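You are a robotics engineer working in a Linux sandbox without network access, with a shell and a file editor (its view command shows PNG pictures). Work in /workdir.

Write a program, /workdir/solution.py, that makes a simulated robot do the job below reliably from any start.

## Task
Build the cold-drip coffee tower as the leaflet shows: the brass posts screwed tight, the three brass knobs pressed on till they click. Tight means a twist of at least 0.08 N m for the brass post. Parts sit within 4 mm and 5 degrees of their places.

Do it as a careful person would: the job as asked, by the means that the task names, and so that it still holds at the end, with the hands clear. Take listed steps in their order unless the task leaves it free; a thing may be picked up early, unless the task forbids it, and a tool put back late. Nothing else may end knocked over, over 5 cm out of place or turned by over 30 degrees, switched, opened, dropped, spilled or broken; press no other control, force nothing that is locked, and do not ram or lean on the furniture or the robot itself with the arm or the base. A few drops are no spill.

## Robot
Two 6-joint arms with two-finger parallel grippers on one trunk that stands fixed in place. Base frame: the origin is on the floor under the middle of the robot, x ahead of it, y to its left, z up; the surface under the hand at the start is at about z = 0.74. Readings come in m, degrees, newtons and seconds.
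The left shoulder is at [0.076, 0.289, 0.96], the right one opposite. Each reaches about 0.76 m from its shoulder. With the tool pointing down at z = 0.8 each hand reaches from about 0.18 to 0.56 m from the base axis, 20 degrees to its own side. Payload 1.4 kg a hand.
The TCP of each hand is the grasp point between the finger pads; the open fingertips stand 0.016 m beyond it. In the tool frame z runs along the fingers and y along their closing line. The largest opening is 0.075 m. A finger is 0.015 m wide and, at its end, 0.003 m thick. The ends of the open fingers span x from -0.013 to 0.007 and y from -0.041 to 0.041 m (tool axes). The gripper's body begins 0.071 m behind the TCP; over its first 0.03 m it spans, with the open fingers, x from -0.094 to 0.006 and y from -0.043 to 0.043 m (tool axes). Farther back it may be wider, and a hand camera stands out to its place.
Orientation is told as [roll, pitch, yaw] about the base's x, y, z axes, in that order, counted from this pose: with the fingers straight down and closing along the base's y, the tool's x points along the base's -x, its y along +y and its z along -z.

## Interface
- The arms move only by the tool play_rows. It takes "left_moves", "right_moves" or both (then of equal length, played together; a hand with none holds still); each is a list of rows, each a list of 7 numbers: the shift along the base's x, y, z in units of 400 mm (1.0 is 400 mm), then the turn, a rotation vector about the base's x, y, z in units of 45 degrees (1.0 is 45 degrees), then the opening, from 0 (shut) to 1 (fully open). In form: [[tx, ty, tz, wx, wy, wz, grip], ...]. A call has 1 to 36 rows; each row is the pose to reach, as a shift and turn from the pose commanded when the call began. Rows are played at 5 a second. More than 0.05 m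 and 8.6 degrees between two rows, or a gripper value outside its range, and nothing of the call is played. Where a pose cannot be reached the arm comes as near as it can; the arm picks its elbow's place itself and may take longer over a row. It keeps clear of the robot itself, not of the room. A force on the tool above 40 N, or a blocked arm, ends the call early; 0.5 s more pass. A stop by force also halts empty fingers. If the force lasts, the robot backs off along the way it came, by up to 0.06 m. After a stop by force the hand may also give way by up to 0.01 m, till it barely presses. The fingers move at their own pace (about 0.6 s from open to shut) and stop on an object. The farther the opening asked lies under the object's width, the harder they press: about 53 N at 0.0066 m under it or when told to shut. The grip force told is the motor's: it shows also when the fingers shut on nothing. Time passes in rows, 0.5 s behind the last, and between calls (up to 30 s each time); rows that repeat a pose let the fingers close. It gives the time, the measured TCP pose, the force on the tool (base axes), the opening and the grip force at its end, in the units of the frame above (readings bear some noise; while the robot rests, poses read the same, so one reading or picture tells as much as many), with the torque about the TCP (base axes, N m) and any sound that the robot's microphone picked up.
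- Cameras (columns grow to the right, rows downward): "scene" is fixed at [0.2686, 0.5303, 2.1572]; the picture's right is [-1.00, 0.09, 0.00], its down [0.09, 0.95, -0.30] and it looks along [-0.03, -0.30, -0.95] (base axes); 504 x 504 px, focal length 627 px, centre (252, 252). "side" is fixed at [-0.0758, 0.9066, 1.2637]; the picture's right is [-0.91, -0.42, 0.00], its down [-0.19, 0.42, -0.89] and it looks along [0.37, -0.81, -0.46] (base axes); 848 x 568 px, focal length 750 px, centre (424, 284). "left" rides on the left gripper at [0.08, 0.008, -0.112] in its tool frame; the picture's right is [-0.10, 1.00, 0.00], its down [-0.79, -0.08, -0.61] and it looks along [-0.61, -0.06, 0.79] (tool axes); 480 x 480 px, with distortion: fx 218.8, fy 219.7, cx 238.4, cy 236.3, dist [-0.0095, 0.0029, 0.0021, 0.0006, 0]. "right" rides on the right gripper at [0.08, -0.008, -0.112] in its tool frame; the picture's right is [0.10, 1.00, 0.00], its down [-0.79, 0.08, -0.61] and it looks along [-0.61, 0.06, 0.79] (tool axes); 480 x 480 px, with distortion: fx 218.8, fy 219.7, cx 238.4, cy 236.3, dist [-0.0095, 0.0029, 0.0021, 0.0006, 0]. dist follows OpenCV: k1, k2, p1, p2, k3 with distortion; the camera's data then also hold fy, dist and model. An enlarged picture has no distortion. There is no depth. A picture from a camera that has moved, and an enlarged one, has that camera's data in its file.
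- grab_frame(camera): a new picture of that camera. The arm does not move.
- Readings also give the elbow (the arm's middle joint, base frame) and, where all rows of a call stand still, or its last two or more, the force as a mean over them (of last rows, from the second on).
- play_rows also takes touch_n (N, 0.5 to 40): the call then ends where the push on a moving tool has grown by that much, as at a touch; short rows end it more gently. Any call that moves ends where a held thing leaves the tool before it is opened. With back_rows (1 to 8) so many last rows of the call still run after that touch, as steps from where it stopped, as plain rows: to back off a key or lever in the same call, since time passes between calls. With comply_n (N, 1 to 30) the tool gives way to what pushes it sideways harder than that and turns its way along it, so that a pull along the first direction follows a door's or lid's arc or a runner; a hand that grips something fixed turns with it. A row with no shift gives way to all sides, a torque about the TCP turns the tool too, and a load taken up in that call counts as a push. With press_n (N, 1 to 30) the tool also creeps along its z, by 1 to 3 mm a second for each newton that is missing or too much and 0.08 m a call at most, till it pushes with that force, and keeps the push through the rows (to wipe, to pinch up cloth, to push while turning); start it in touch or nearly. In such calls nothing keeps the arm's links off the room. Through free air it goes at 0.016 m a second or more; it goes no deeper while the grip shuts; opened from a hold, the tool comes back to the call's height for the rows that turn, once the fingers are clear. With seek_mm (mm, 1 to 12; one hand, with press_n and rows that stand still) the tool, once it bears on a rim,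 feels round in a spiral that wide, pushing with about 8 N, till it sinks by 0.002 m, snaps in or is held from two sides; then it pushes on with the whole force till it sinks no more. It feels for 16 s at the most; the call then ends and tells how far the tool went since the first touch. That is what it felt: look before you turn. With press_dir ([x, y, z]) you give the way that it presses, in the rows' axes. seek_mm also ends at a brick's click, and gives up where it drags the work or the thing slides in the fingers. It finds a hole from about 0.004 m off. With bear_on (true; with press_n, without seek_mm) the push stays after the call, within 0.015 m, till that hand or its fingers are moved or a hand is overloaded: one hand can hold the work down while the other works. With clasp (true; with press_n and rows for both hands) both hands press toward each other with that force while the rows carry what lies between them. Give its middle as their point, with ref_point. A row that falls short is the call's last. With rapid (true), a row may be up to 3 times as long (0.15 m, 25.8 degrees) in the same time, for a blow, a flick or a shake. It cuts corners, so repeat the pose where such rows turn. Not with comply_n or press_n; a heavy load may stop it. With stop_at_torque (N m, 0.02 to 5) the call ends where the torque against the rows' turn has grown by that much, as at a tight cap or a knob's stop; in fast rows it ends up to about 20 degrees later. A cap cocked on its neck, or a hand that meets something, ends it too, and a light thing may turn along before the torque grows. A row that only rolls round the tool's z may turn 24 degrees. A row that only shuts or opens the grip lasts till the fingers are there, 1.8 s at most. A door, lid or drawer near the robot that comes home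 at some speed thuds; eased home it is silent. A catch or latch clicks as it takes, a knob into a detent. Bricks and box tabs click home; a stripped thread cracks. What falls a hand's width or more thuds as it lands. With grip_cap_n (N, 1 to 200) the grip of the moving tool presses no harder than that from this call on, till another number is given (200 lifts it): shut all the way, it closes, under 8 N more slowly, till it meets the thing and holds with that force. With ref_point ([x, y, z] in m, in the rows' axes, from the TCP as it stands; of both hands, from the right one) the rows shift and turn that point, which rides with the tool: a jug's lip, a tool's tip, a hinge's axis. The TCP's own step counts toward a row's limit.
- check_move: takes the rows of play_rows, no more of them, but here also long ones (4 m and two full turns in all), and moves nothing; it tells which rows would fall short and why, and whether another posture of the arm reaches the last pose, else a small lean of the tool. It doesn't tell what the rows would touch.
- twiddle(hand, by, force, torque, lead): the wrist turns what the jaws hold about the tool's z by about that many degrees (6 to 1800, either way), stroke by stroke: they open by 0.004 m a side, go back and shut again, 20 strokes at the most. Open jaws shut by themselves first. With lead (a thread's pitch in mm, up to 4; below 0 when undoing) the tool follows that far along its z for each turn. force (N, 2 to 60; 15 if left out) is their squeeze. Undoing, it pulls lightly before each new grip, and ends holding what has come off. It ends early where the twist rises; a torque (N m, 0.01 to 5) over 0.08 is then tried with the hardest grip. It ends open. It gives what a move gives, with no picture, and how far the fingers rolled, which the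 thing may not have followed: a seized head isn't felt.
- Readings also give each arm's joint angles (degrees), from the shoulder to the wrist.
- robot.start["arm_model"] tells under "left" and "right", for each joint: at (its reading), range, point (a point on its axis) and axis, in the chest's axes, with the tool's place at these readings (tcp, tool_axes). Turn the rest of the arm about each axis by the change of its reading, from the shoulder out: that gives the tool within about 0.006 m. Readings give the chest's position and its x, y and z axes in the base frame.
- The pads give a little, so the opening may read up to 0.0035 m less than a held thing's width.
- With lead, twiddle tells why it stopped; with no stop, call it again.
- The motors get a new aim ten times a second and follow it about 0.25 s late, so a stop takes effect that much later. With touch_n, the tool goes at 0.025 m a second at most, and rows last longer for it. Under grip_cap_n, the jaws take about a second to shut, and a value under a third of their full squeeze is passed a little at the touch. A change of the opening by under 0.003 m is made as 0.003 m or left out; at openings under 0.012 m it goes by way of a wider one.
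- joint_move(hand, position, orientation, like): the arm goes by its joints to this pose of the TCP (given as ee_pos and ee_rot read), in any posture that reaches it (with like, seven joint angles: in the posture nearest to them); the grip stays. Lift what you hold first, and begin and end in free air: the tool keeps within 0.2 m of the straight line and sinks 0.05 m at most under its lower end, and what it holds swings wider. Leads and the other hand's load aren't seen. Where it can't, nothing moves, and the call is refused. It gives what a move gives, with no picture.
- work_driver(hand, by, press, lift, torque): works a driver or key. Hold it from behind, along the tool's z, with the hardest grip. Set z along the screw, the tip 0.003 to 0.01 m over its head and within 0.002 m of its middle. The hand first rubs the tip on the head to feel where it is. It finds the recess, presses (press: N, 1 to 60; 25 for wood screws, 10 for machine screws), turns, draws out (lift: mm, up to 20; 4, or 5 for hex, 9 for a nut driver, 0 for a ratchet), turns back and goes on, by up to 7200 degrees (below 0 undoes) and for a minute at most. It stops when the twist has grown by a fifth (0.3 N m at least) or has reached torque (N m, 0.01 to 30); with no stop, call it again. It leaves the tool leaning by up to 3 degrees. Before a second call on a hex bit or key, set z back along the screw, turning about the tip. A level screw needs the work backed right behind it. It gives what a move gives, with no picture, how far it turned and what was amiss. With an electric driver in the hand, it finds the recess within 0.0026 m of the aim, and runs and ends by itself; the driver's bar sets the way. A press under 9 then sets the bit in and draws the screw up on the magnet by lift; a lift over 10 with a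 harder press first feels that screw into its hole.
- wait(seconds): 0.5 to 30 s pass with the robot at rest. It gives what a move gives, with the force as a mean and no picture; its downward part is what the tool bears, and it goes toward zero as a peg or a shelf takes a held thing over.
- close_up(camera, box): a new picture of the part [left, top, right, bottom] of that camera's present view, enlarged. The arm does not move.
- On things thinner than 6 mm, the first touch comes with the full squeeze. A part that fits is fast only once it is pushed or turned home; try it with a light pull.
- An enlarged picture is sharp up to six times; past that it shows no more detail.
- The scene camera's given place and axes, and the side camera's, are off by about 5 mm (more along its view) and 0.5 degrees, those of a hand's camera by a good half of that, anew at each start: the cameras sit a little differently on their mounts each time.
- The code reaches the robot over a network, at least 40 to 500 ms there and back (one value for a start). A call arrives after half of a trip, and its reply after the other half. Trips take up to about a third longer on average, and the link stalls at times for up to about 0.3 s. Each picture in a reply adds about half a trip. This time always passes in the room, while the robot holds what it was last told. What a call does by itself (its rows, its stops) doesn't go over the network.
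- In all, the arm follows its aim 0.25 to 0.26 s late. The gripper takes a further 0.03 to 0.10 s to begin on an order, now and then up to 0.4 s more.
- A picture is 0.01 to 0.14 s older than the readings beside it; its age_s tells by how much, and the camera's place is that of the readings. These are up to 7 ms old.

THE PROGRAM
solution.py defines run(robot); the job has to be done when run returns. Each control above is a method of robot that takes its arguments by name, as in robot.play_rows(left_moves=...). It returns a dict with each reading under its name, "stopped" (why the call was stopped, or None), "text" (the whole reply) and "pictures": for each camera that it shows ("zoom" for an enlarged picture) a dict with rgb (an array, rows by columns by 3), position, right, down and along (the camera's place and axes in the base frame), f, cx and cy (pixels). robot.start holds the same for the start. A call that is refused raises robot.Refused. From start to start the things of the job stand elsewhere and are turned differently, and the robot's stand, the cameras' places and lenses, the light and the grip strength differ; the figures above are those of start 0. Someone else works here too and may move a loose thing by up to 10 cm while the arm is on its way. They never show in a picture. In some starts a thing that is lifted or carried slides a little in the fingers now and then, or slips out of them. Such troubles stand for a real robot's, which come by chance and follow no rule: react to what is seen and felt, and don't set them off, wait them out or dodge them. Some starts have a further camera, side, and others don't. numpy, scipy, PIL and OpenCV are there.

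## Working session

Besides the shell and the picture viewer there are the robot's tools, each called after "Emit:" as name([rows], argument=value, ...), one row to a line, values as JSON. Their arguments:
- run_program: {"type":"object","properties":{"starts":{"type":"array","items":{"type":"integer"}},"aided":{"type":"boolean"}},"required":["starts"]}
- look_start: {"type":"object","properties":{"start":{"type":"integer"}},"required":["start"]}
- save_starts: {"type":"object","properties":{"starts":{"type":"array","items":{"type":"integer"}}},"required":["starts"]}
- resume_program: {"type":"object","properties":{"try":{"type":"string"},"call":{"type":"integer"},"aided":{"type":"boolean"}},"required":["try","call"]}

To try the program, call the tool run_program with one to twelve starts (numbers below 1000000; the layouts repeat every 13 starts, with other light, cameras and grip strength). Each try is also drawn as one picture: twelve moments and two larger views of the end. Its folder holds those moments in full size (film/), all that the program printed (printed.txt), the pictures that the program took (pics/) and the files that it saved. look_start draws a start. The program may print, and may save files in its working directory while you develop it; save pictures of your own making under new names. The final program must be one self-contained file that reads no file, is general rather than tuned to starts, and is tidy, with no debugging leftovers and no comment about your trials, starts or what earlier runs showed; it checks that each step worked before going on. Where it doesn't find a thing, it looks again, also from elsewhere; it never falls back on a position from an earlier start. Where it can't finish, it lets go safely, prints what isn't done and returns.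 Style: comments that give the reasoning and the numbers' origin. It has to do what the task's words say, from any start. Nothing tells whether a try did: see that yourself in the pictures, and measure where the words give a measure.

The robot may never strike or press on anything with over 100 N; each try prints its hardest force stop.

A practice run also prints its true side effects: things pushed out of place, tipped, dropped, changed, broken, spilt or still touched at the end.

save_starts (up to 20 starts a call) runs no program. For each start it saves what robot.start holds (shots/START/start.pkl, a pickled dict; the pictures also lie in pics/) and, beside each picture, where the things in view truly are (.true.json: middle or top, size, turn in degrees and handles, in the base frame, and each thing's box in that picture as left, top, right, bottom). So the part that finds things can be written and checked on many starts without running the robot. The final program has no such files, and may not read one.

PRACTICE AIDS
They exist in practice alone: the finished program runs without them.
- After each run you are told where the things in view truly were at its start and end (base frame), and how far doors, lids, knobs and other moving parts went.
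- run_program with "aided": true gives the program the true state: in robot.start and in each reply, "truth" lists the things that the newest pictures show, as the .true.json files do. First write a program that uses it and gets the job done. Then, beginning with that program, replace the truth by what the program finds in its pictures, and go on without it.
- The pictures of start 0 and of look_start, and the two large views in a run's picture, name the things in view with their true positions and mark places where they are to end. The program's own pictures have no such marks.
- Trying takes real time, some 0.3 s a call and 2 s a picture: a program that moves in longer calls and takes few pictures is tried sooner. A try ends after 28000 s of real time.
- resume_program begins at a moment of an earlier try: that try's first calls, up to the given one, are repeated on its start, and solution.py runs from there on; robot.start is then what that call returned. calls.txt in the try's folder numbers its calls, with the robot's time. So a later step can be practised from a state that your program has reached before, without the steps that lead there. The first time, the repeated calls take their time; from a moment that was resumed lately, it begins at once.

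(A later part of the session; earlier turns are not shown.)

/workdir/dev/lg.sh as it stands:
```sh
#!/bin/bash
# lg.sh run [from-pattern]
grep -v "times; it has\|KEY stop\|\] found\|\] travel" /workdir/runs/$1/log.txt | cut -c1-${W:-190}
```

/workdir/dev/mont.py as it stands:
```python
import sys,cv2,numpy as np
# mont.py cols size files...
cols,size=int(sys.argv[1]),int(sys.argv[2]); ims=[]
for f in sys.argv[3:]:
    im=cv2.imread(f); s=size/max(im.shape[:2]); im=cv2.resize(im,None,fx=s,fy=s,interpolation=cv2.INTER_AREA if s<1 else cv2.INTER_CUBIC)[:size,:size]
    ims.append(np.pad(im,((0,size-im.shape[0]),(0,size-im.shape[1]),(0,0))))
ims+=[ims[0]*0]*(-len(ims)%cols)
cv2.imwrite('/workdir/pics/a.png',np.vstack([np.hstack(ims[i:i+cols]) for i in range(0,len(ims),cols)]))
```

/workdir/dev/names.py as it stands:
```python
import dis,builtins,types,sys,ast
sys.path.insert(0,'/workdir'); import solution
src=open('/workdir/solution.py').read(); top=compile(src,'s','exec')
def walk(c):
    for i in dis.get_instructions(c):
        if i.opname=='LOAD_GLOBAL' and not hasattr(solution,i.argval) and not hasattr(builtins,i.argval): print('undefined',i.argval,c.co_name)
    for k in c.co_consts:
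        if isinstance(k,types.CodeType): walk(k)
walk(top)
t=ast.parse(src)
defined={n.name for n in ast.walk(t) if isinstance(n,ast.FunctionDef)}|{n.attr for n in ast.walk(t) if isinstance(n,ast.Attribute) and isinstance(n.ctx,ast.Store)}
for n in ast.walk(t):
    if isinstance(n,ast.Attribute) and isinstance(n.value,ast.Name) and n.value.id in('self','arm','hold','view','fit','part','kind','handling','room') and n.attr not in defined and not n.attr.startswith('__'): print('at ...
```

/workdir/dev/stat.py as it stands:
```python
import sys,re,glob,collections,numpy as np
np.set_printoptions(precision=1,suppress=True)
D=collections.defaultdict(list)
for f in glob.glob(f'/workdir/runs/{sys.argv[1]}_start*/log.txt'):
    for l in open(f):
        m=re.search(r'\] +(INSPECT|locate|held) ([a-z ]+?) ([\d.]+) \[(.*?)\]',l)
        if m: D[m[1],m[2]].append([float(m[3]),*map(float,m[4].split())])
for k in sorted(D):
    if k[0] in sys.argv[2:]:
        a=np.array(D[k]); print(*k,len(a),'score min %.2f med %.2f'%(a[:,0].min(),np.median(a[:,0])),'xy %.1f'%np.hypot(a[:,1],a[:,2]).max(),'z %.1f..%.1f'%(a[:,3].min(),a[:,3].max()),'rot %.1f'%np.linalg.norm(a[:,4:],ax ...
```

```bash
cd /workdir; W=170 dev/lg.sh 029_start88 | awk '/checkpoint 03/,/checkpoint 04/' | grep -v "stroke\|  tower\|proof" | head -120 | cut -c1-150
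```

```text
[457 718] ==== checkpoint 03
[457 718] PICK brass post left cost 0.16 tilt 22 [493.52 423.31 754.  ] lean 0 
[460 729] locate brass post 0.71 [ 1.6  -2.07 -1.14  0.4  -0.02 -0.  ] []
[468 737]   gripped F [-7.7 -2.1  0.3] M [-0.02 -0.04 -0.03] w 14.1 g 51
[469 740]   lifted F [-0.2  0.1 -4.4] M [ 0.02 -0.05  0.  ] w 13.6 g 50
[471 741]   held brass post 0.47 [ 1.09 -0.69  0.78 -0.49 -0.52  0.  ] w 13.6
[474 748]   held brass post 0.49 [ 1.19 -0.67  3.27 -0.44 -0.6   0.  ] w 13.6
[479 752]   held brass post 0.46 [-0.65 -1.24  6.91 -0.83  0.81  0.  ] w 13.6
[489 761]   land [20.65 -2.19 11.  ]
[490 763]    dip [34.17 -3.3  33.63]
[491 764]    dip [41.56 -3.96 30.61]
[494 767]   held brass post 0.47 [-0.  0.  0.  0.  0.  0.] w 13.6
[504 776]   land [24.46 -3.13 11.  ]
[505 778]    dip [44.65 -3.7  34.89]
[506 780]    dip [62.54 -5.96 22.21]
[509 783]   held brass post 0.45 [-0.32  0.27 -0.13  0.3   0.24  0.  ] w 13.6
[519 792]   land [24.41 -3.61 11.  ]
[520 794]    dip [45.6  -4.32 33.49]
[521 795]    dip [61.69 -6.98 22.44]
[524 798]   held brass post 0.45 [-0.35  0.32 -0.28  0.37  0.27 -0.  ] w 13.6
[534 807]   land [25.74 -4.43 11.  ]
[535 809]    dip [47.05 -5.26 31.55]
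[536 810]    dip [62.04 -6.53 20.27]
[539 814]   held brass post 0.47 [-0.27  0.19 -0.32  0.23  0.17 -0.  ] w 13.6
[549 823]   land [23.67 -4.06 11.  ]
[550 824]    dip [43.73 -4.46 34.19]
[551 826]    dip [60.87 -6.61 22.09]
[554 829]   held brass post 0.46 [-0.17  0.16  0.23  0.22  0.13 -0.  ] w 13.6
[564 838]   land [25.2 -5.3 11. ]
[565 840]    dip [45.4  -7.37 33.39]
[566 841]    dip [ 61.27 -10.17  22.12]
[569 845]   held brass post 0.46 [-0.14  0.37 -0.26  0.4   0.07 -0.  ] w 13.6
[579 854]   land [22.8  -3.84 11.  ]
[580 855]    dip [41.98 -4.19 34.68]
[581 857]    dip [59.61 -5.94 23.09]
[584 860]   held brass post 0.46 [-0.45  0.16 -0.21  0.2   0.37  0.  ] w 13.6
[594 870]   land [26.86 -3.97 11.  ]
[595 871]    dip [52.99 -5.86 27.14]
[596 873]    dip [64.69 -8.09 17.7 ]
[599 876]   held brass post 0.45 [-0.19  0.38 -0.07  0.43  0.15 -0.  ] w 13.4
[609 885]   land [23.49 -3.03 11.  ]
[610 887]    dip [43.73 -4.33 33.14]
[611 888]    dip [60.54 -5.88 21.57]
[614 892]   held brass post 0.46 [-0.2   0.37 -0.32  0.42  0.11 -0.  ] w 13.4
[624 900]   land [24.93 -4.25 11.  ]
[625 902]    dip [46.51 -5.76 31.1 ]
[626 903]    dip [61.54 -7.71 20.08]
[629 907]   held brass post 0.45 [-0.06  0.44 -1.38  0.45 -0.08 -0.  ] w 13.4
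[639 916]   land [22.15 -2.94 11.  ]
[640 917]    dip [39.68 -3.88 33.32]
[641 919]    dip [57.43 -5.48 22.13]
[644 922]   held brass post 0.47 [-0.13  0.41 -0.47  0.43  0.06 -0.  ] w 13.6
[654 931]   land [21.89 -3.54 11.  ]
[655 933]    dip [39.6  -3.76 35.2 ]
[656 934]    dip [58.17 -6.12 23.32]
[657 936] !! SETBACK Trouble('the brass post does not go in')
[661 941]   held brass post 0.46 [-0.  0.  0.  0.  0.  0.] w 13.6
[661 941] SET DOWN brass post [480. -10. 740.] 0.044642726014479994 tilt 31
[664 946]   held brass post 0.53 [-0.3   0.01  0.13 -0.01  0.23 -0.  ] w 13.6
[671 955]   set [29.05 -0.37 20.15  0.1  -6.08 -0.12] F [-5.1  3.5  4.5] M [-0.05  0.06 -0.03] w 13.6 g 51
[673 959] PICK brass post right cost 0.26 tilt 30 [502.05 -28.98 740.  ] lean 0 
[679 980] locate brass post 0.13 [-12.4    1.91  -2.5   -0.01  -0.01  -0.  ] []
[679 980] !! SETBACK Lost('the brass post is not where it was')
[754 1046] PICK cup right cost 2.18 tilt 38 [594.24  16.12 740.  ] lean 0 to lean 0
[758 1087] locate cup 0.49 [ 0.92  5.97 -3.31 -0.15  0.16 -0.  ] []
[765 1094]   gripped F [ 3.   1.7 -0.5] M [ 0.01  0.04 -0.01] w 55.0 g 25
[766 1096]   lifted F [-1.2 -0.3 -3.1] M [ 0.03 -0.08  0.02] w 55.0 g 25
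[768 1097]   held cup 0.52 [-0.05 -0.08  0.99 -0.26  0.4   0.  ] w 55.0
[768 1097] SET DOWN cup [570.   0. 740.] 0.04302683009034158 tilt 38
[771 1103]   held cup 0.51 [-0.01 -0.09  0.96 -0.27  0.43  0.  ] w 55.0
[775 1107]   set [-0.02  0.14 -3.03 -0.17 -0.09 -0.1 ] F [-1.4 -1.5  3.3] M [-0.07  0.2   0.01] w 55.0 g 25
[777 1109] !! SETBACK Trouble('no grasp of the brass post suits both its places')
[779 1115] PICK cup right cost 2.02 tilt 38 [569.91   0.11 740.  ] lean 0 to lean 0
[782 1135] locate cup 0.5 [-0.21  0.18 -3.41 -0.05  0.22 -0.  ] []
[785 1138]   gripped F [1.8 1.9 0.4] M [ 0.   -0.01  0.02] w 55.0 g 26
[786 1140]   lifted F [-2.5 -1.4 -2.3] M [ 0.05 -0.05 -0.01] w 55.0 g 25
[788 1141]   held cup 0.52 [-0.15 -0.01  0.99 -0.14  0.48 -0.  ] w 55.0
[788 1141] SET DOWN cup [570.   0. 740.] 0.04329219939519104 tilt 38
[791 1146]   held cup 0.52 [-0.18 -0.    1.   -0.1   0.49 -0.  ] w 55.0
[796 1151]   set [ 0.32 -0.4  -3.19 -0.02  0.21  0.06] F [-0.3 -0.4  3. ] M [-0.05  0.17 -0.02] w 55.0 g 26
[798 1154] !! SETBACK Trouble('no grasp of the brass post suits both its places')
[800 1161] PICK cup right cost 2.02 tilt 38 [570.48  -0.18 740.  ] lean 0 to lean 0
[803 1181] locate cup 0.5 [ 0.3  -0.37 -3.3  -0.05  0.23 -0.  ] []
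[811 1188]   gripped F [3.8 1.3 0.3] M [0.   0.05 0.06] w 55.0 g 24
[812 1190]   lifted F [ 4.3  3.4 -3.7] M [ 0.04 -0.09 -0.04] w 55.0 g 24
[814 1191]   held cup 0.52 [-0.04  0.06  1.24 -0.07  0.42 -0.  ] w 55.0
[814 1191] SET DOWN cup [570.   0. 740.] 0.04346615657077662 tilt 37
[817 1197]   held cup 0.51 [-0.02  0.06  1.22 -0.06  0.43  0.  ] w 55.0
[821 1201]   set [-0.3  -0.19 -3.05 -0.05 -0.36  0.05] F [-3.2 -1.6  3.3] M [-0.04  0.07  0.01] w 55.0 g 25
[823 1203] !! SETBACK Trouble('no grasp of the brass post suits both its places')
[825 1209] PICK cup right cost 2.02 tilt 38 [569.83  -0.31 740.  ] lean 0 to lean 0
[828 1228] locate cup 0.5 [-0.01  0.05 -3.1  -0.05  0.22 -0.  ] []
[833 1233]   gripped F [ 0.4 -0.4  0.1] M [0.   0.   0.01] w 55.0 g 25
[834 1234]   lifted F [ 0.  -0.5 -3.5] M [ 0.04 -0.08  0.01] w 55.0 g 25
[836 1236]   held cup 0.52 [-0.18 -0.08  0.49 -0.27  0.46  0.  ] w 55.0
[836 1236] SET DOWN cup [570.   0. 740.] 0.04333579093925188 tilt 38
[839 1241]   held cup 0.52 [-0.17 -0.08  0.48 -0.26  0.46 -0.  ] w 55.0
[843 1245]   set [ 1.26  0.7  -3.33 -0.06 -0.16  0.1 ] F [ 1.2 -0.2  4.2] M [-0.13  0.18  0.04] w 55.0 g 24
[845 1248] !! SETBACK Trouble('no grasp of the brass post suits both its places')
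[847 1254] PICK cup right cost 2.04 tilt 30 [570.74   1.24 740.  ] lean 0 to lean 0
[850 1274] locate cup 0.52 [ 0.15 -0.27 -2.95 -0.07  0.22 -0.  ] []
[855 1279]   gripped F [-9.  -6.7  0.2] M [ 0.03 -0.11  0.04] w 55.9 g 0
[856 1280]   lifted F [-1.4 -0.2 -3.1] M [ 0.01 -0.03  0.01] w 55.0 g 25
[858 1282]   held cup 0.53 [-0.19 -0.05  0.07 -0.19  0.5  -0.  ] w 55.0
[858 1282] SET DOWN cup [ 480. -140.  740.] 0.06845526200960901 tilt 30
[861 1289]   held cup 0.57 [-0.02 -0.01  0.01 -0.17  0.41  0.  ] w 55.0
[866 1294]   set [-1.68  0.12 -3.39 -0.06  0.34  0.17] F [-1.1 -0.2  6.6] M [-0.14  0.23 -0.02] w 55.0 g 25
[868 1297] PICK brass post right cost 7.80 tilt 30 [460.05  -1.32 747.42] lean 90 to lean 90
[871 1312] locate brass post 0.71 [ 1.74  6.29 -6.06 -0.39  0.51  0.  ] [0.71 0.47 0.26]
[871 1312] PICK brass post right cost 8.07 tilt 30 [459.24   7.38 745.68] lean 91 to lean 91
[871 1312]   share 0.7377049180327869
[874 1324] locate brass post 0.7 [ 0.02  0.06  0.36  0.01 -0.    0.  ] [0.7  0.45 0.31]
[879 1329]   gripped F [2.5 1.9 0. ] M [ 0.01  0.07 -0.02] w 13.9 g 52
[880 1330]   lifted F [-0.7 -1.1 -2.2] M [ 0.06 -0.03  0.01] w 13.9 g 51
[882 1332]   held brass post 0.75 [-0.58  0.37 -0.12  1.29 -0.28 -0.  ] w 13.9
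[882 1332] SET DOWN brass post [608.5   18.   748.22] 0.78271251627438 tilt 30
[885 1341]   held brass post 0.74 [-0.54  0.26 -0.15  1.07 -0.25 -0.  ] w 13.9
[890 1346]   set [ 4.14  0.15 -1.55  0.04  0.37  0.17] F [-7.8 -3.7  1.1] M [-0.02  0.04 -0.03] w 13.6 g 51
[892 1349] PICK brass post right cost 2.57 tilt 45 [609.94  18.66 744.1 ] lean 91 to lean 0
[895 1361] locate brass post 0.57 [ 0.58  1.67 -1.    0.2  -0.92  0.  ] [0.57 0.48 0.25]
```

```bash
cd /workdir; ls runs/029_start88/dbg | awk '$1>="0460" && $1<"0500"' | grep jpg | tr '\n' ' '; D=runs/029_start88/dbg; python3 dev/mont.py 3 480 $D/0471.jpg $D/0474.jpg $D/0479.jpg $D/0494.jpg $D/0661.jpg $D/0664.jpg; python3 dev/stat.py 029 held
```

```text
0460.jpg 0471.jpg 0474.jpg 0475.jpg 0479.jpg 0480.jpg 0494.jpg 0495.jpg held black post 115 score min 0.57 med 0.82 xy 1.0 z -0.6..1.9 rot 1.1
held brass post 137 score min 0.45 med 0.76 xy 1.4 z -1.4..6.9 rot 1.3
held carafe 46 score min 0.41 med 0.56 xy 1.0 z -0.0..1.9 rot 1.3
held cup 52 score min 0.45 med 0.53 xy 0.9 z -0.2..1.2 rot 1.8
held dark shelf 36 score min 0.70 med 0.76 xy 1.7 z -0.6..3.4 rot 1.4
held knob 130 score min 0.06 med 0.61 xy 0.8 z -1.4..1.5 rot 0.6
held lid 36 score min 0.50 med 0.62 xy 1.5 z 0.1..3.1 rot 1.0
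held pale shelf 37 score min 0.30 med 0.70 xy 2.3 z -4.7..0.6 rot 3.7
held screen 36 score min 0.31 med 0.72 xy 1.7 z -0.5..2.4 rot 1.8
held tank 37 score min 0.51 med 0.56 xy 1.4 z 0.1..1.0 rot 1.5
```

View /workdir/pics/a.png

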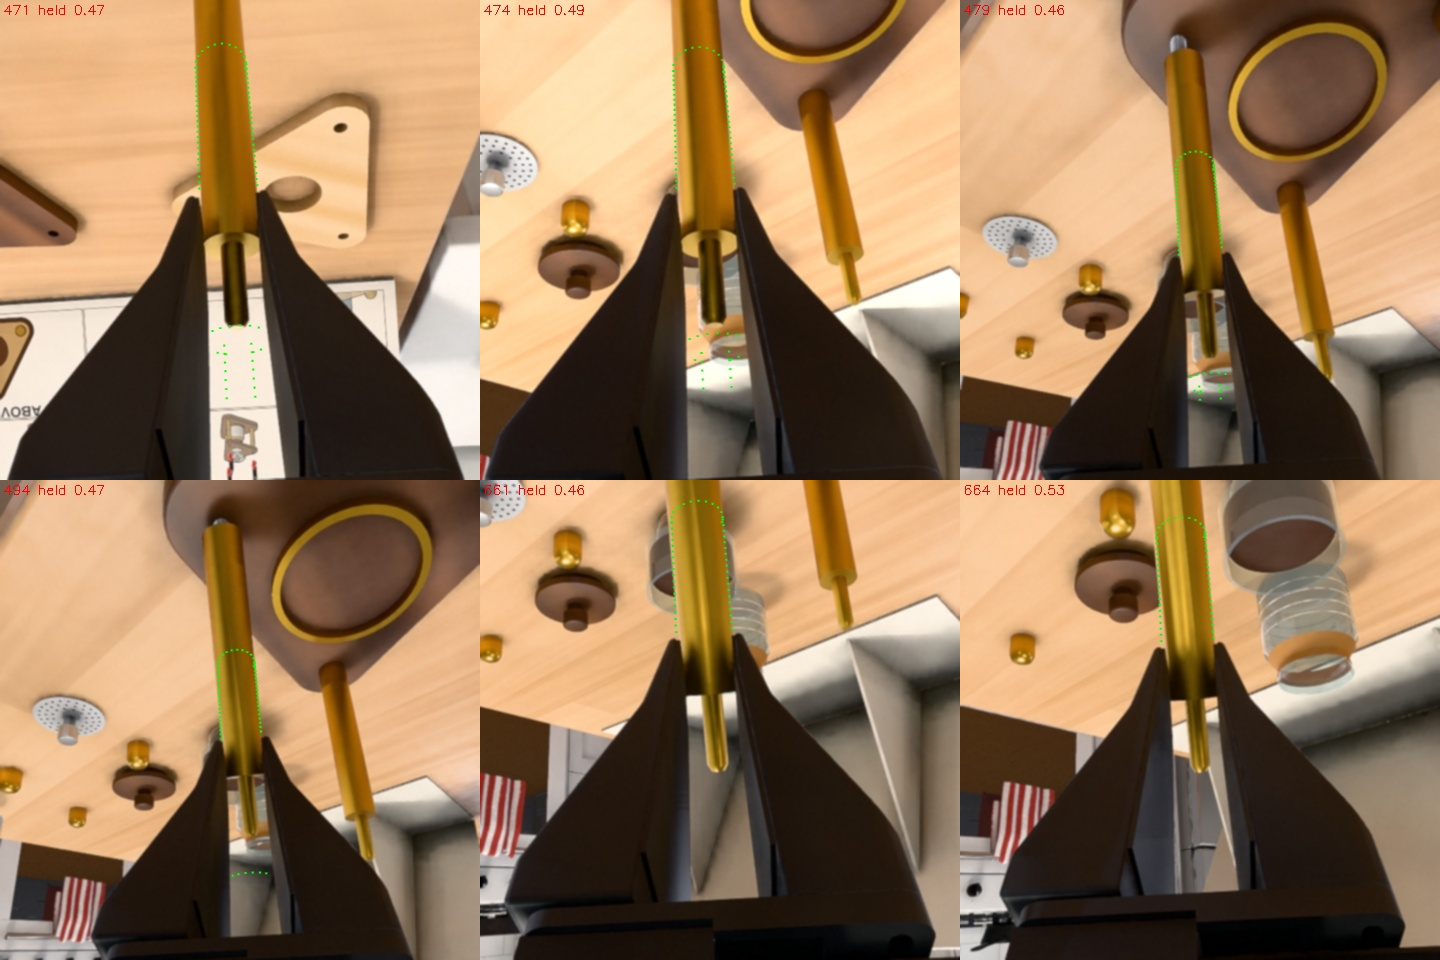

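```bash
cd /workdir; grep -aE "held [a-z ]+ 0\.([0-3]|4[0-4])" runs/02[469]_*/log.txt | sed 's/runs.//; s/.log.txt//; s/_start/-/' | cut -c1-120 | awk -F: '{c[$1]++; if (c[$1]<=3) print}' | head -40
```

```text
024-55:[554 847]   held carafe 0.43 [ 0.71 -0.21  2.05 -0.24 -0.01 -0.  ] w 56.3
024-58:[515 1042]   held cup 0.43 [-0.91 -0.23  1.41 -0.19  1.72  0.  ] w 54.9
024-62:[998 1348]   held pale shelf 0.36 [-0.52  0.55  0.36  2.64  2.53 -0.26] w 25.6
024-62:[1011 1359]   held pale shelf 0.39 [ 0.15  0.02  1.55  0.3  -0.3  -0.52] w 25.6
024-62:[1022 1369]   held pale shelf 0.34 [ 0.26 -0.08  1.86  0.22 -0.03  0.36] w 25.6
026-66:[534 867]   held carafe 0.44 [ 0.09 -0.24  0.96 -0.53 -0.13  0.  ] w 56.8
026-66:[594 947]   held cup 0.44 [-0.7  -0.39  1.01 -0.65  1.57 -0.  ] w 55.3
026-71:[621 1206]   held cup 0.42 [-0.69 -0.2   1.17 -0.35  1.81 -0.  ] w 54.6
029-78:[153 275]   held knob 0.07 [-0.03 -0.    0.11  0.    0.01 -0.  ] w 16.4
029-78:[595 1060]   held screen 0.31 [-0.12  0.04  0.87 -0.02  0.54 -0.  ] w 11.6
029-80:[552 876]   held carafe 0.41 [-0.84  0.35  0.31  0.07  0.23 -0.  ] w 57.2
029-88:[1300 1979]   held pale shelf 0.3 [-1.71  1.06 -0.82  0.74  1.31 -2.92] w 26.4
029-88:[1303 1988]   held pale shelf 0.33 [-1.65  1.52 -4.47  1.67 -0.32 -3.26] w 26.4
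029-88:[1308 1992]   held pale shelf 0.31 [-1.39  1.23 -4.67  1.36 -0.53 -2.98] w 26.4
029-91:[152 278]   held knob 0.06 [-0.01 -0.    0.05 -0.    0.   -0.  ] w 16.5
029-91:[599 1066]   held screen 0.35 [-0.04  0.02  0.09 -0.    0.21  0.  ] w 11.7
```

```bash
cd /workdir; python3 dev/mont.py 3 480 runs/029_start78/dbg/0153.jpg runs/029_start78/dbg/0595.jpg runs/029_start88/dbg/1300.jpg runs/029_start88/dbg/1303.jpg runs/029_start88/dbg/1308.jpg runs/024_start62/dbg/1011.jpg; W=150 dev/lg.sh 029_start88 | awk '/checkpoint 11/,/checkpoint 12/' | head -30
```

```text
[1285 1956] ==== checkpoint 11
[1285 1956] PICK pale shelf left cost 1.35 tilt 38 [662.52 453.16 740.  ] lean 0 
[1288 1968] locate pale shelf 0.64 [ 3.57 -5.02 -2.82  0.37 -0.    0.04] []
[1297 1976]   gripped F [0.5 0.7 0.7] M [-0.09  0.04  0.01] w 27.5 g 51
[1298 1978]   lifted F [ 2.7  1.7 -2.7] M [ 0.   -0.09  0.02] w 26.4 g 51
[1300 1979]   held pale shelf 0.3 [-1.71  1.06 -0.82  0.74  1.31 -2.92] w 26.4
[1303 1988]   held pale shelf 0.33 [-1.65  1.52 -4.47  1.67 -0.32 -3.26] w 26.4
[1304 1988]   tower 0.71 [-0.25 -0.16 -0.35 -0.08 -0.07 -0.17]
[1308 1992]   held pale shelf 0.31 [-1.39  1.23 -4.67  1.36 -0.53 -2.98] w 26.4
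[1309 1992]   tower 0.72 [ 0.04  0.06 -0.5  -0.14  0.02  0.11] close 0.72 [-0.02 -0.   -0.01]
[1316 1999]   land [-0.21  0.05 18.  ]
[1317 2001]    dip [-0.64  0.01 10.  ]
[1318 2002]    down 0.0 [ 0.   -1.06  2.04] F [ 6.9 -1.4  1.7] M [0.03 0.12 0.01] w 26.2 g 51
[1319 2003]    down 0.0 [ 0.73 -1.93  1.45] F [ 3.7 -0.1  2.9] M [-0.08  0.18 -0.01] w 26.2 g 51
[1324 2007]   tower 0.71 [-0.61  1.04 -0.07 -0.01  0.09  0.44] close 0.71 [ 0.04 -0.01 -0.03]
[1324 2007] INSPECT pale shelf 0.68 [ 0.37 -0.48 -0.35 -0.26 -0.08 -0.47]
[1324 2007] ==== checkpoint 12
```

View /workdir/pics/a.png

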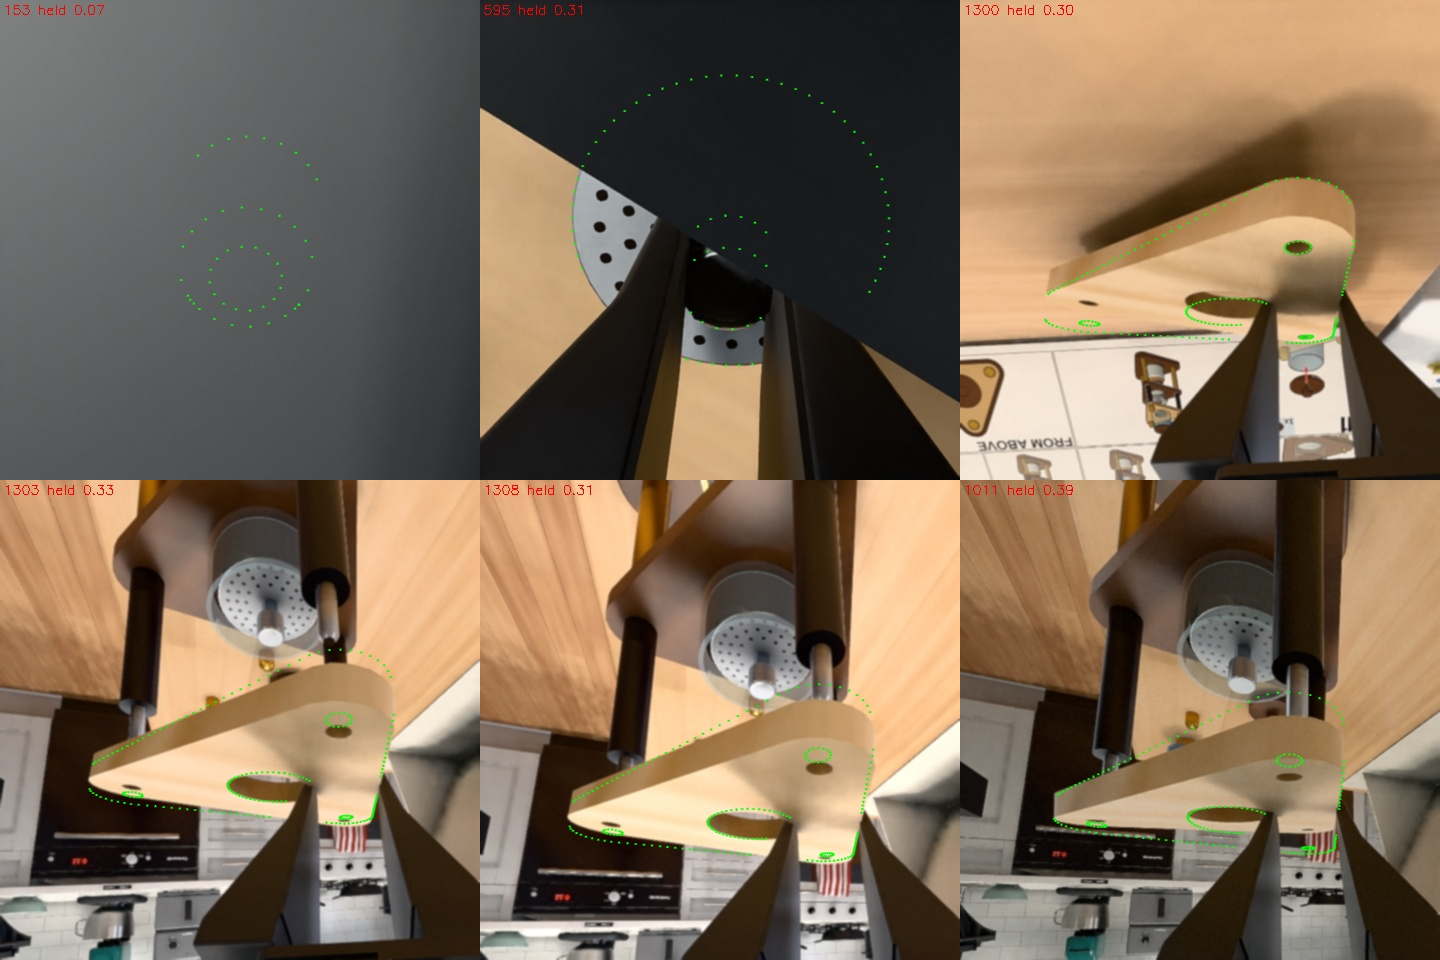

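```bash
cd /workdir; for s in 113 100 87; do echo == $s; W=130 dev/lg.sh 029_start$s | awk '/checkpoint 12/,/checkpoint 15/' | grep "push\|PICK\|SETB\|INSP\|STOP\|HEARD\|HOME" | awk '/push/{p=$0; next} {if(p!="")print p; p=""; print}' | cut -c1-125; done
```

```text
== 113
[850 1412] PICK knob right cost 0.64 tilt 45 [368.57   5.43 740.  ] lean 0 
[882 1472]   push 16 lag 11.2 [-3.46 -1.33 -5.1 ] F [ 2.3  1.1 14. ] M [ 0.06 -0.02 -0.01] w 16.6 g 60
[888 1478] INSPECT knob 0.64 [0.01 0.13 1.93 0.02 0.02 0.  ]
[888 1478] PRESS HOME right 8.08354025992042 54.99999999999999
[904 1504]   push 20 lag 8.7 [-3.29  0.79 -7.18] F [ 0.4 -1.  16.2] M [-0.04 -0.09  0.01] w 16.6 g 59
[905 1506] !! STOPPED stopped in row 2 (right hand): the arm was blocked; the commanded pose is now the measured
[905 1506] !! HEARD snap
[912 1511] INSPECT knob 0.58 [ 0.24  0.78  0.23 -0.31  0.13  0.  ]
[912 1511] PICK knob right cost 0.42 tilt 38 [ 675.71 -224.62  740.  ] lean 0 
[941 1558]   push 16 lag 8.8 [-5.   -0.18 -4.29] F [ 0.3  0.5 13.5] M [ 0.09 -0.05  0.01] w 16.6 g 59
[942 1559] !! HEARD snap
[942 1559]   push 18 lag 9.9 [-5.67 -0.66 -5.15] F [ 1.8  1.3 13.2] M [ 0.2  -0.19  0.03] w 16.6 g 59
[948 1565] INSPECT knob 0.59 [-0.04  0.02  0.35  0.08 -0.02  0.  ]
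[948 1565] PICK knob left cost 1.32 tilt 50 [638.37 -28.86 740.  ] lean 0 
[954 1590] !! SETBACK Lost('the knob is not where it was')
[1026 1672] PICK knob right cost 0.64 tilt 30 [ 628.31 -117.38  740.  ] lean 0 
[1060 1750]   push 18 lag 7.3 [-4.07 -0.47 -4.1 ] F [ 2.9  1.1 17. ] M [ 0.02 -0.01  0.01] w 16.8 g 59
[1061 1751] !! HEARD snap
[1061 1751]   push 20 lag 8.1 [-4.31 -0.39 -5.67] F [-3.3 -2.7 16.2] M [ 0.1  -0.11  0.01] w 16.8 g 59
[1067 1756] INSPECT knob 0.58 [-0.07  0.02  0.33  0.05 -0.06 -0.  ]
== 100
[844 1363] PICK knob right cost 0.64 tilt 45 [375.75   4.18 740.  ] lean 0 
[877 1428]   push 14 lag 9.4 [-3.13 -1.26 -4.69] F [ 0.8 -0.2 10.1] M [ 0.09 -0.05  0.02] w 16.6 g 59
[878 1429] !! HEARD snap
[878 1429]   push 16 lag 11.1 [-3.25 -1.64 -6.28] F [ 0.1  0.6 11.8] M [ 0.07 -0.1   0.  ] w 16.6 g 59
[884 1434] INSPECT knob 0.58 [-0.02 -0.06  0.67  0.09 -0.   -0.  ]
[884 1434] PICK knob right cost 0.47 tilt 38 [ 683.83 -223.88  740.  ] lean 0 
[919 1488]   push 20 lag 11.5 [-4.22 -0.55 -6.14] F [ 1.2  1.8 17.4] M [ 0.04 -0.03  0.03] w 16.6 g 59
[925 1493] INSPECT knob 0.62 [-0.   -0.17  1.14  0.25 -0.11  0.  ]
[925 1493] PRESS HOME left 3.6423926128185133 39.99999999999999
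[943 1530]   push 20 lag 6.4 [-2.3   2.44 -5.55] F [-5.5  1.5 14.6] M [-0.12 -0.05  0.02] w 16.7 g 60
[944 1531] !! HEARD snap
[944 1531]   push 22 lag 7.0 [-1.54  2.53 -6.83] F [-1.7 -0.5 17.1] M [-0.12  0.02  0.01] w 16.7 g 59
[950 1536] INSPECT knob 0.59 [ 0.04 -0.05  0.13  0.03 -0.01 -0.  ]
[950 1536] PICK knob left cost 0.96 tilt 50 [649.71 -18.78 740.  ] lean 0 
[983 1584]   push 14 lag 10.5 [-2.86  1.93 -5.06] F [-1.9  0.1  9.8] M [-0.09 -0.09  0.01] w 16.7 g 60
[984 1585] !! STOPPED stopped in row 2 (left hand): the arm was blocked; the commanded pose is now the measured 
[991 1591] INSPECT knob 0.63 [ 0.14  0.28  1.22 -0.13  0.01  0.  ]
[991 1591] PRESS HOME right 0.5574640198418574 22.499999999999996
[1007 1624]   push 16 lag 4.6 [-2.27  0.65 -3.35] F [ 4.8  1.8 14.8] M [ 0.04  0.02 -0.01] w 16.7 g 59
[1008 1625] !! HEARD snap
[1008 1625]   push 18 lag 5.6 [-3.48  0.08 -4.72] F [ 0.7  1.  13.3] M [ 0.   -0.02  0.02] w 16.7 g 60
[1014 1630] INSPECT knob 0.52 [-0.05 -0.    0.31  0.   -0.   -0.  ]
== 87
[858 1190] PICK knob right cost 0.64 tilt 45 [371.81  14.02 740.  ] lean 0 
[893 1246]   push 14 lag 10.0 [-2.94 -0.98 -5.43] F [-3.9 -2.1 10.2] M [ 0.12 -0.06 -0.03] w 16.7 g 59
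[894 1247] !! HEARD snap
[894 1247]   push 16 lag 11.0 [-4.47 -1.64 -6.22] F [-0.1  0.8 11.3] M [ 0.11 -0.07  0.03] w 16.7 g 59
[900 1252] INSPECT knob 0.56 [-0.05 -0.04  0.33  0.01 -0.18  0.  ]
[900 1252] PICK knob right cost 0.43 tilt 38 [ 680.73 -209.19  740.  ] lean 0 
[926 1288]   push 14 lag 7.9 [-2.91 -0.78 -3.53] F [ 1.6  1.9 11.4] M [ 0.06 -0.01  0.04] w 16.7 g 58
[927 1289] !! HEARD snap
[927 1289]   push 16 lag 8.7 [-3.49 -0.86 -5.57] F [-3.7 -2.4 12.6] M [ 0.11 -0.12  0.02] w 16.7 g 59
[933 1294] INSPECT knob 0.58 [-0.05 -0.06  0.01  0.1  -0.08  0.  ]
[933 1294] PICK knob left cost 1.54 tilt 52 [641.85 -18.91 740.  ] lean 0 
[939 1318] PICK knob left cost 1.00 tilt 48 [648.59 -11.01 738.26] lean 0 
[969 1348]   push 12 lag 10.3 [-2.51  0.22 -4.31] F [ 2.4 -1.1 10.5] M [-0.04  0.   -0.02] w 16.7 g 59
[970 1350] !! STOPPED stopped in row 2 (left hand): the arm was blocked; the commanded pose is now the measured 
[977 1354] INSPECT knob 0.64 [ 0.04  0.32  1.49 -0.15 -0.19  0.  ]
[977 1354] PRESS HOME right 0.585625196091395 22.499999999999996
[995 1385]   push 16 lag 5.5 [-3.13  0.41 -3.88] F [-2.4 -1.2 13.4] M [ 0.03 -0.01  0.08] w 16.7 g 59
[996 1386] !! HEARD snap
[996 1386]   push 18 lag 5.7 [-3.12  0.83 -5.25] F [-1.2  0.5 16.6] M [0.03 0.02 0.04] w 16.7 g 59
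[1002 1390] INSPECT knob 0.57 [-0.06  0.45  0.89 -0.05  0.04  0.  ]
```

```bash
cd /workdir; ls; wc -l src/*; cat mk.sh; cat dev/ed.py; cat dev/main.py; cat dev/hook.py
```

```text
dev
mk.sh
pics
rect_side.py
runs
shots
solution.py
src
src_016
src_017
src_024
src_026
src_029
src_old
start0
   120 src/a_geom.py
   234 src/b_shapes.py
   189 src/c_vision.py
   151 src/c_vsurvey.py
   292 src/d_arm.py
   147 src/e_room.py
   951 src/f_job.py
  2084 total
#!/bin/bash
cd /workdir; cat src/[a-f]_*.py dev/hook.py ${1:-dev/main.py} > solution.py; python3 -c "import solution"
python3 dev/names.py
def sub(path, old, new, count=1):
    path='/workdir/src/'+path if '/' not in path else path
    s=open(path).read(); assert s.count(old)>=1,(path,old[:60]); open(path,'w').write(s.replace(old,new) if count==0 else s.replace(old,new,count))
def between(path, a, b, new):
    path='/workdir/src/'+path if '/' not in path else path
    s=open(path).read(); i=s.index(a); j=s.index(b,i) if b else len(s); open(path,'w').write(s[:i]+new+s[j:])


def run(robot):
    ck=open('/workdir/dev/resume.txt').read().strip() if robot.start['time']>1 else None
    try:
        job=RESTORE(robot,ck) if ck else Job(Proxy(robot))
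        try: (job.build if ck else job.work)()
        except Trouble as e: LOG(traceback.format_exc()); print('FAILED at',len(job.built),repr(e)[:200])
        else: print('DONE',job.robot.t,'setbacks',open('log.txt').read().count('SETBACK'))
        job.leave()
    except Exception as e:
        LOG(traceback.format_exc()); print('CRASH',repr(e)[:200])


# ---- development hooks (not part of the final program)
import pickle, time, os, functools, traceback, sys
np.set_printoptions(precision=2,suppress=True,linewidth=220,legacy='1.25')
U6=np.array([1e3]*3+[1/DEG]*3)
SHAPES={k:v.shape for k,v in KIT.items()}
_N=[0]; _R=[None]
def LOG(*a):
    r=_R[0]
    if r is None: return
    with open('log.txt','a') as f: print(f'[{r.n} {r.t:.0f}]',*a,file=f)
def STATUS(arm,tag=''):
    r=arm.reply; LOG(tag,'F',np.array(r.get(arm.side+'_mean force',r[arm.side+'_wrist_force'])),'M',arm.moment,'w %.1f g %.0f'%(arm.width*1e3,r[arm.side+'_grip_force']))
def overlay(view,items,k=1):
    im=cv2.resize(view.rgb[:,:,::-1],None,fx=k,fy=k,interpolation=cv2.INTER_CUBIC) if k!=1 else view.rgb[:,:,::-1].copy()
    for (shape,T,cover),col in zip(items,[(0,255,0),(255,0,255),(255,255,0),(0,0,255)]*9):
        P,W,u,n=view.edges(shape,T,cover)
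        for p in u: cv2.circle(im,tuple(np.rint(((p+.5)*k-.5)*4).astype(int).tolist()),2,col,-1,cv2.LINE_AA,2)
    return im
def SNAP(view,items,name):
    if _R[0] is None: return
    os.makedirs('dbg',exist_ok=True); n=_R[0].n
    im=overlay(view,items); cv2.putText(im,f'{n} {name}',(3,14),0,.45,(0,0,255),1)
    f=f'dbg/{n:04d}'
    while os.path.exists(f+'.jpg'): f+='b'
    cv2.imwrite(f+'.jpg',im)
    pickle.dump((view.pose,[(T,) for _,T,_ in items],name),open(f+'.pkl','wb'))
def DUMP(job,name,x): pickle.dump(x,open(name+'.pkl','wb'))
class Proxy:
    def __init__(s,robot,n=0): s.r=robot; s.n=n; s.start=robot.start; s.Refused=robot.Refused; s.t=robot.start['time']; _R[0]=s
    def __getattr__(s,k):
        f=getattr(s.r,k)
        def g(**kw):
            s.n+=1; r=f(**kw); s.t=r.get('time',s.t)
            if r.get('stopped'): LOG('!! STOPPED',r['stopped'][:90])
            if r.get('heard'): LOG('!! HEARD',r['heard'])
            if 'out of reach' in r.get('text',''): LOG('!! SHORT',r['text'][r['text'].index('out of reach'):][44:150].split(chr(10))[0])
            if k in('play_rows','joint_move'):
                with open('rec.pkl','ab') as o: pickle.dump((s.n,k,kw,{a:b for a,b in r.items() if a not in('pictures','text')}),o)
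            return r
        return g
_take=Arm.take
def _take2(self,reply):
    cmd=getattr(self,'_cmd',None); self._cmd=None; _take(self,reply)
    if _R[0] is not None and cmd is not None:
        with open('joints.pkl','ab') as o: pickle.dump((_R[0].n,self.side,cmd,self.q.copy(),self.play.copy()),o)
Arm.take=_take2
_send=Arm.send
def _send2(self,commands,*a,**k):
    self._cmd=np.array(commands)[-1]; return _send(self,commands,*a,**k)
Arm.send=_send2
def _enc(x):
    if isinstance(x,Kind): return ('KIND',x.name)
    if isinstance(x,Part): return ('PART',x.kind.name,x.T,{k:v for k,v in x.__dict__.items() if k not in('kind','T')})
    if isinstance(x,(list,tuple)): return type(x)(map(_enc,x))
    return x
def _dec(x):
    if isinstance(x,tuple) and x and isinstance(x[0],str) and x[0]=='KIND': return KIT[x[1]]
    if isinstance(x,tuple) and x and isinstance(x[0],str) and x[0]=='PART':
        p=Part(KIT[x[1]],x[2]); p.__dict__.update(x[3]); return p
    if isinstance(x,(list,tuple)): return type(x)(map(_dec,x))
    return x
def CHECKPOINT(job,name):
    if _R[0] is None: return
    st={k:_enc(v) for k,v in job.__dict__.items() if k in('base','built','loose','rack','shift','area','surveys')}; st['fallen']=[k.name for k in job.fallen]; st['stands']=job.stands.astype(np.float16)
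    arms=[{k:v for k,v in a.__dict__.items() if k not in('robot','reply','lens')} for a in job.arms]
    if not os.path.exists('first.pkl'): pickle.dump(job.robot.start,open('first.pkl','wb'))
    pickle.dump((job.robot.n,st,arms),open(f'ck{name}_{job.robot.n}.pkl','wb')); LOG('==== checkpoint',name)
def RESTORE(robot,path):
    n,st,arms=pickle.load(open(path,'rb')); first=pickle.load(open(os.path.dirname(path)+'/first.pkl','rb'))
    if robot is None:
        class p: pass
    else: p=Proxy(robot,n)
    p.start=first; job=Job(p)
    job.__dict__.update({k:_dec(v) for k,v in st.items()}); job.stands=job.stands.astype(float).round(3); job.fallen={KIT[k] for k in job.fallen}
    for a,d in zip(job.arms,arms): a.__dict__.update(d)
    return job
```

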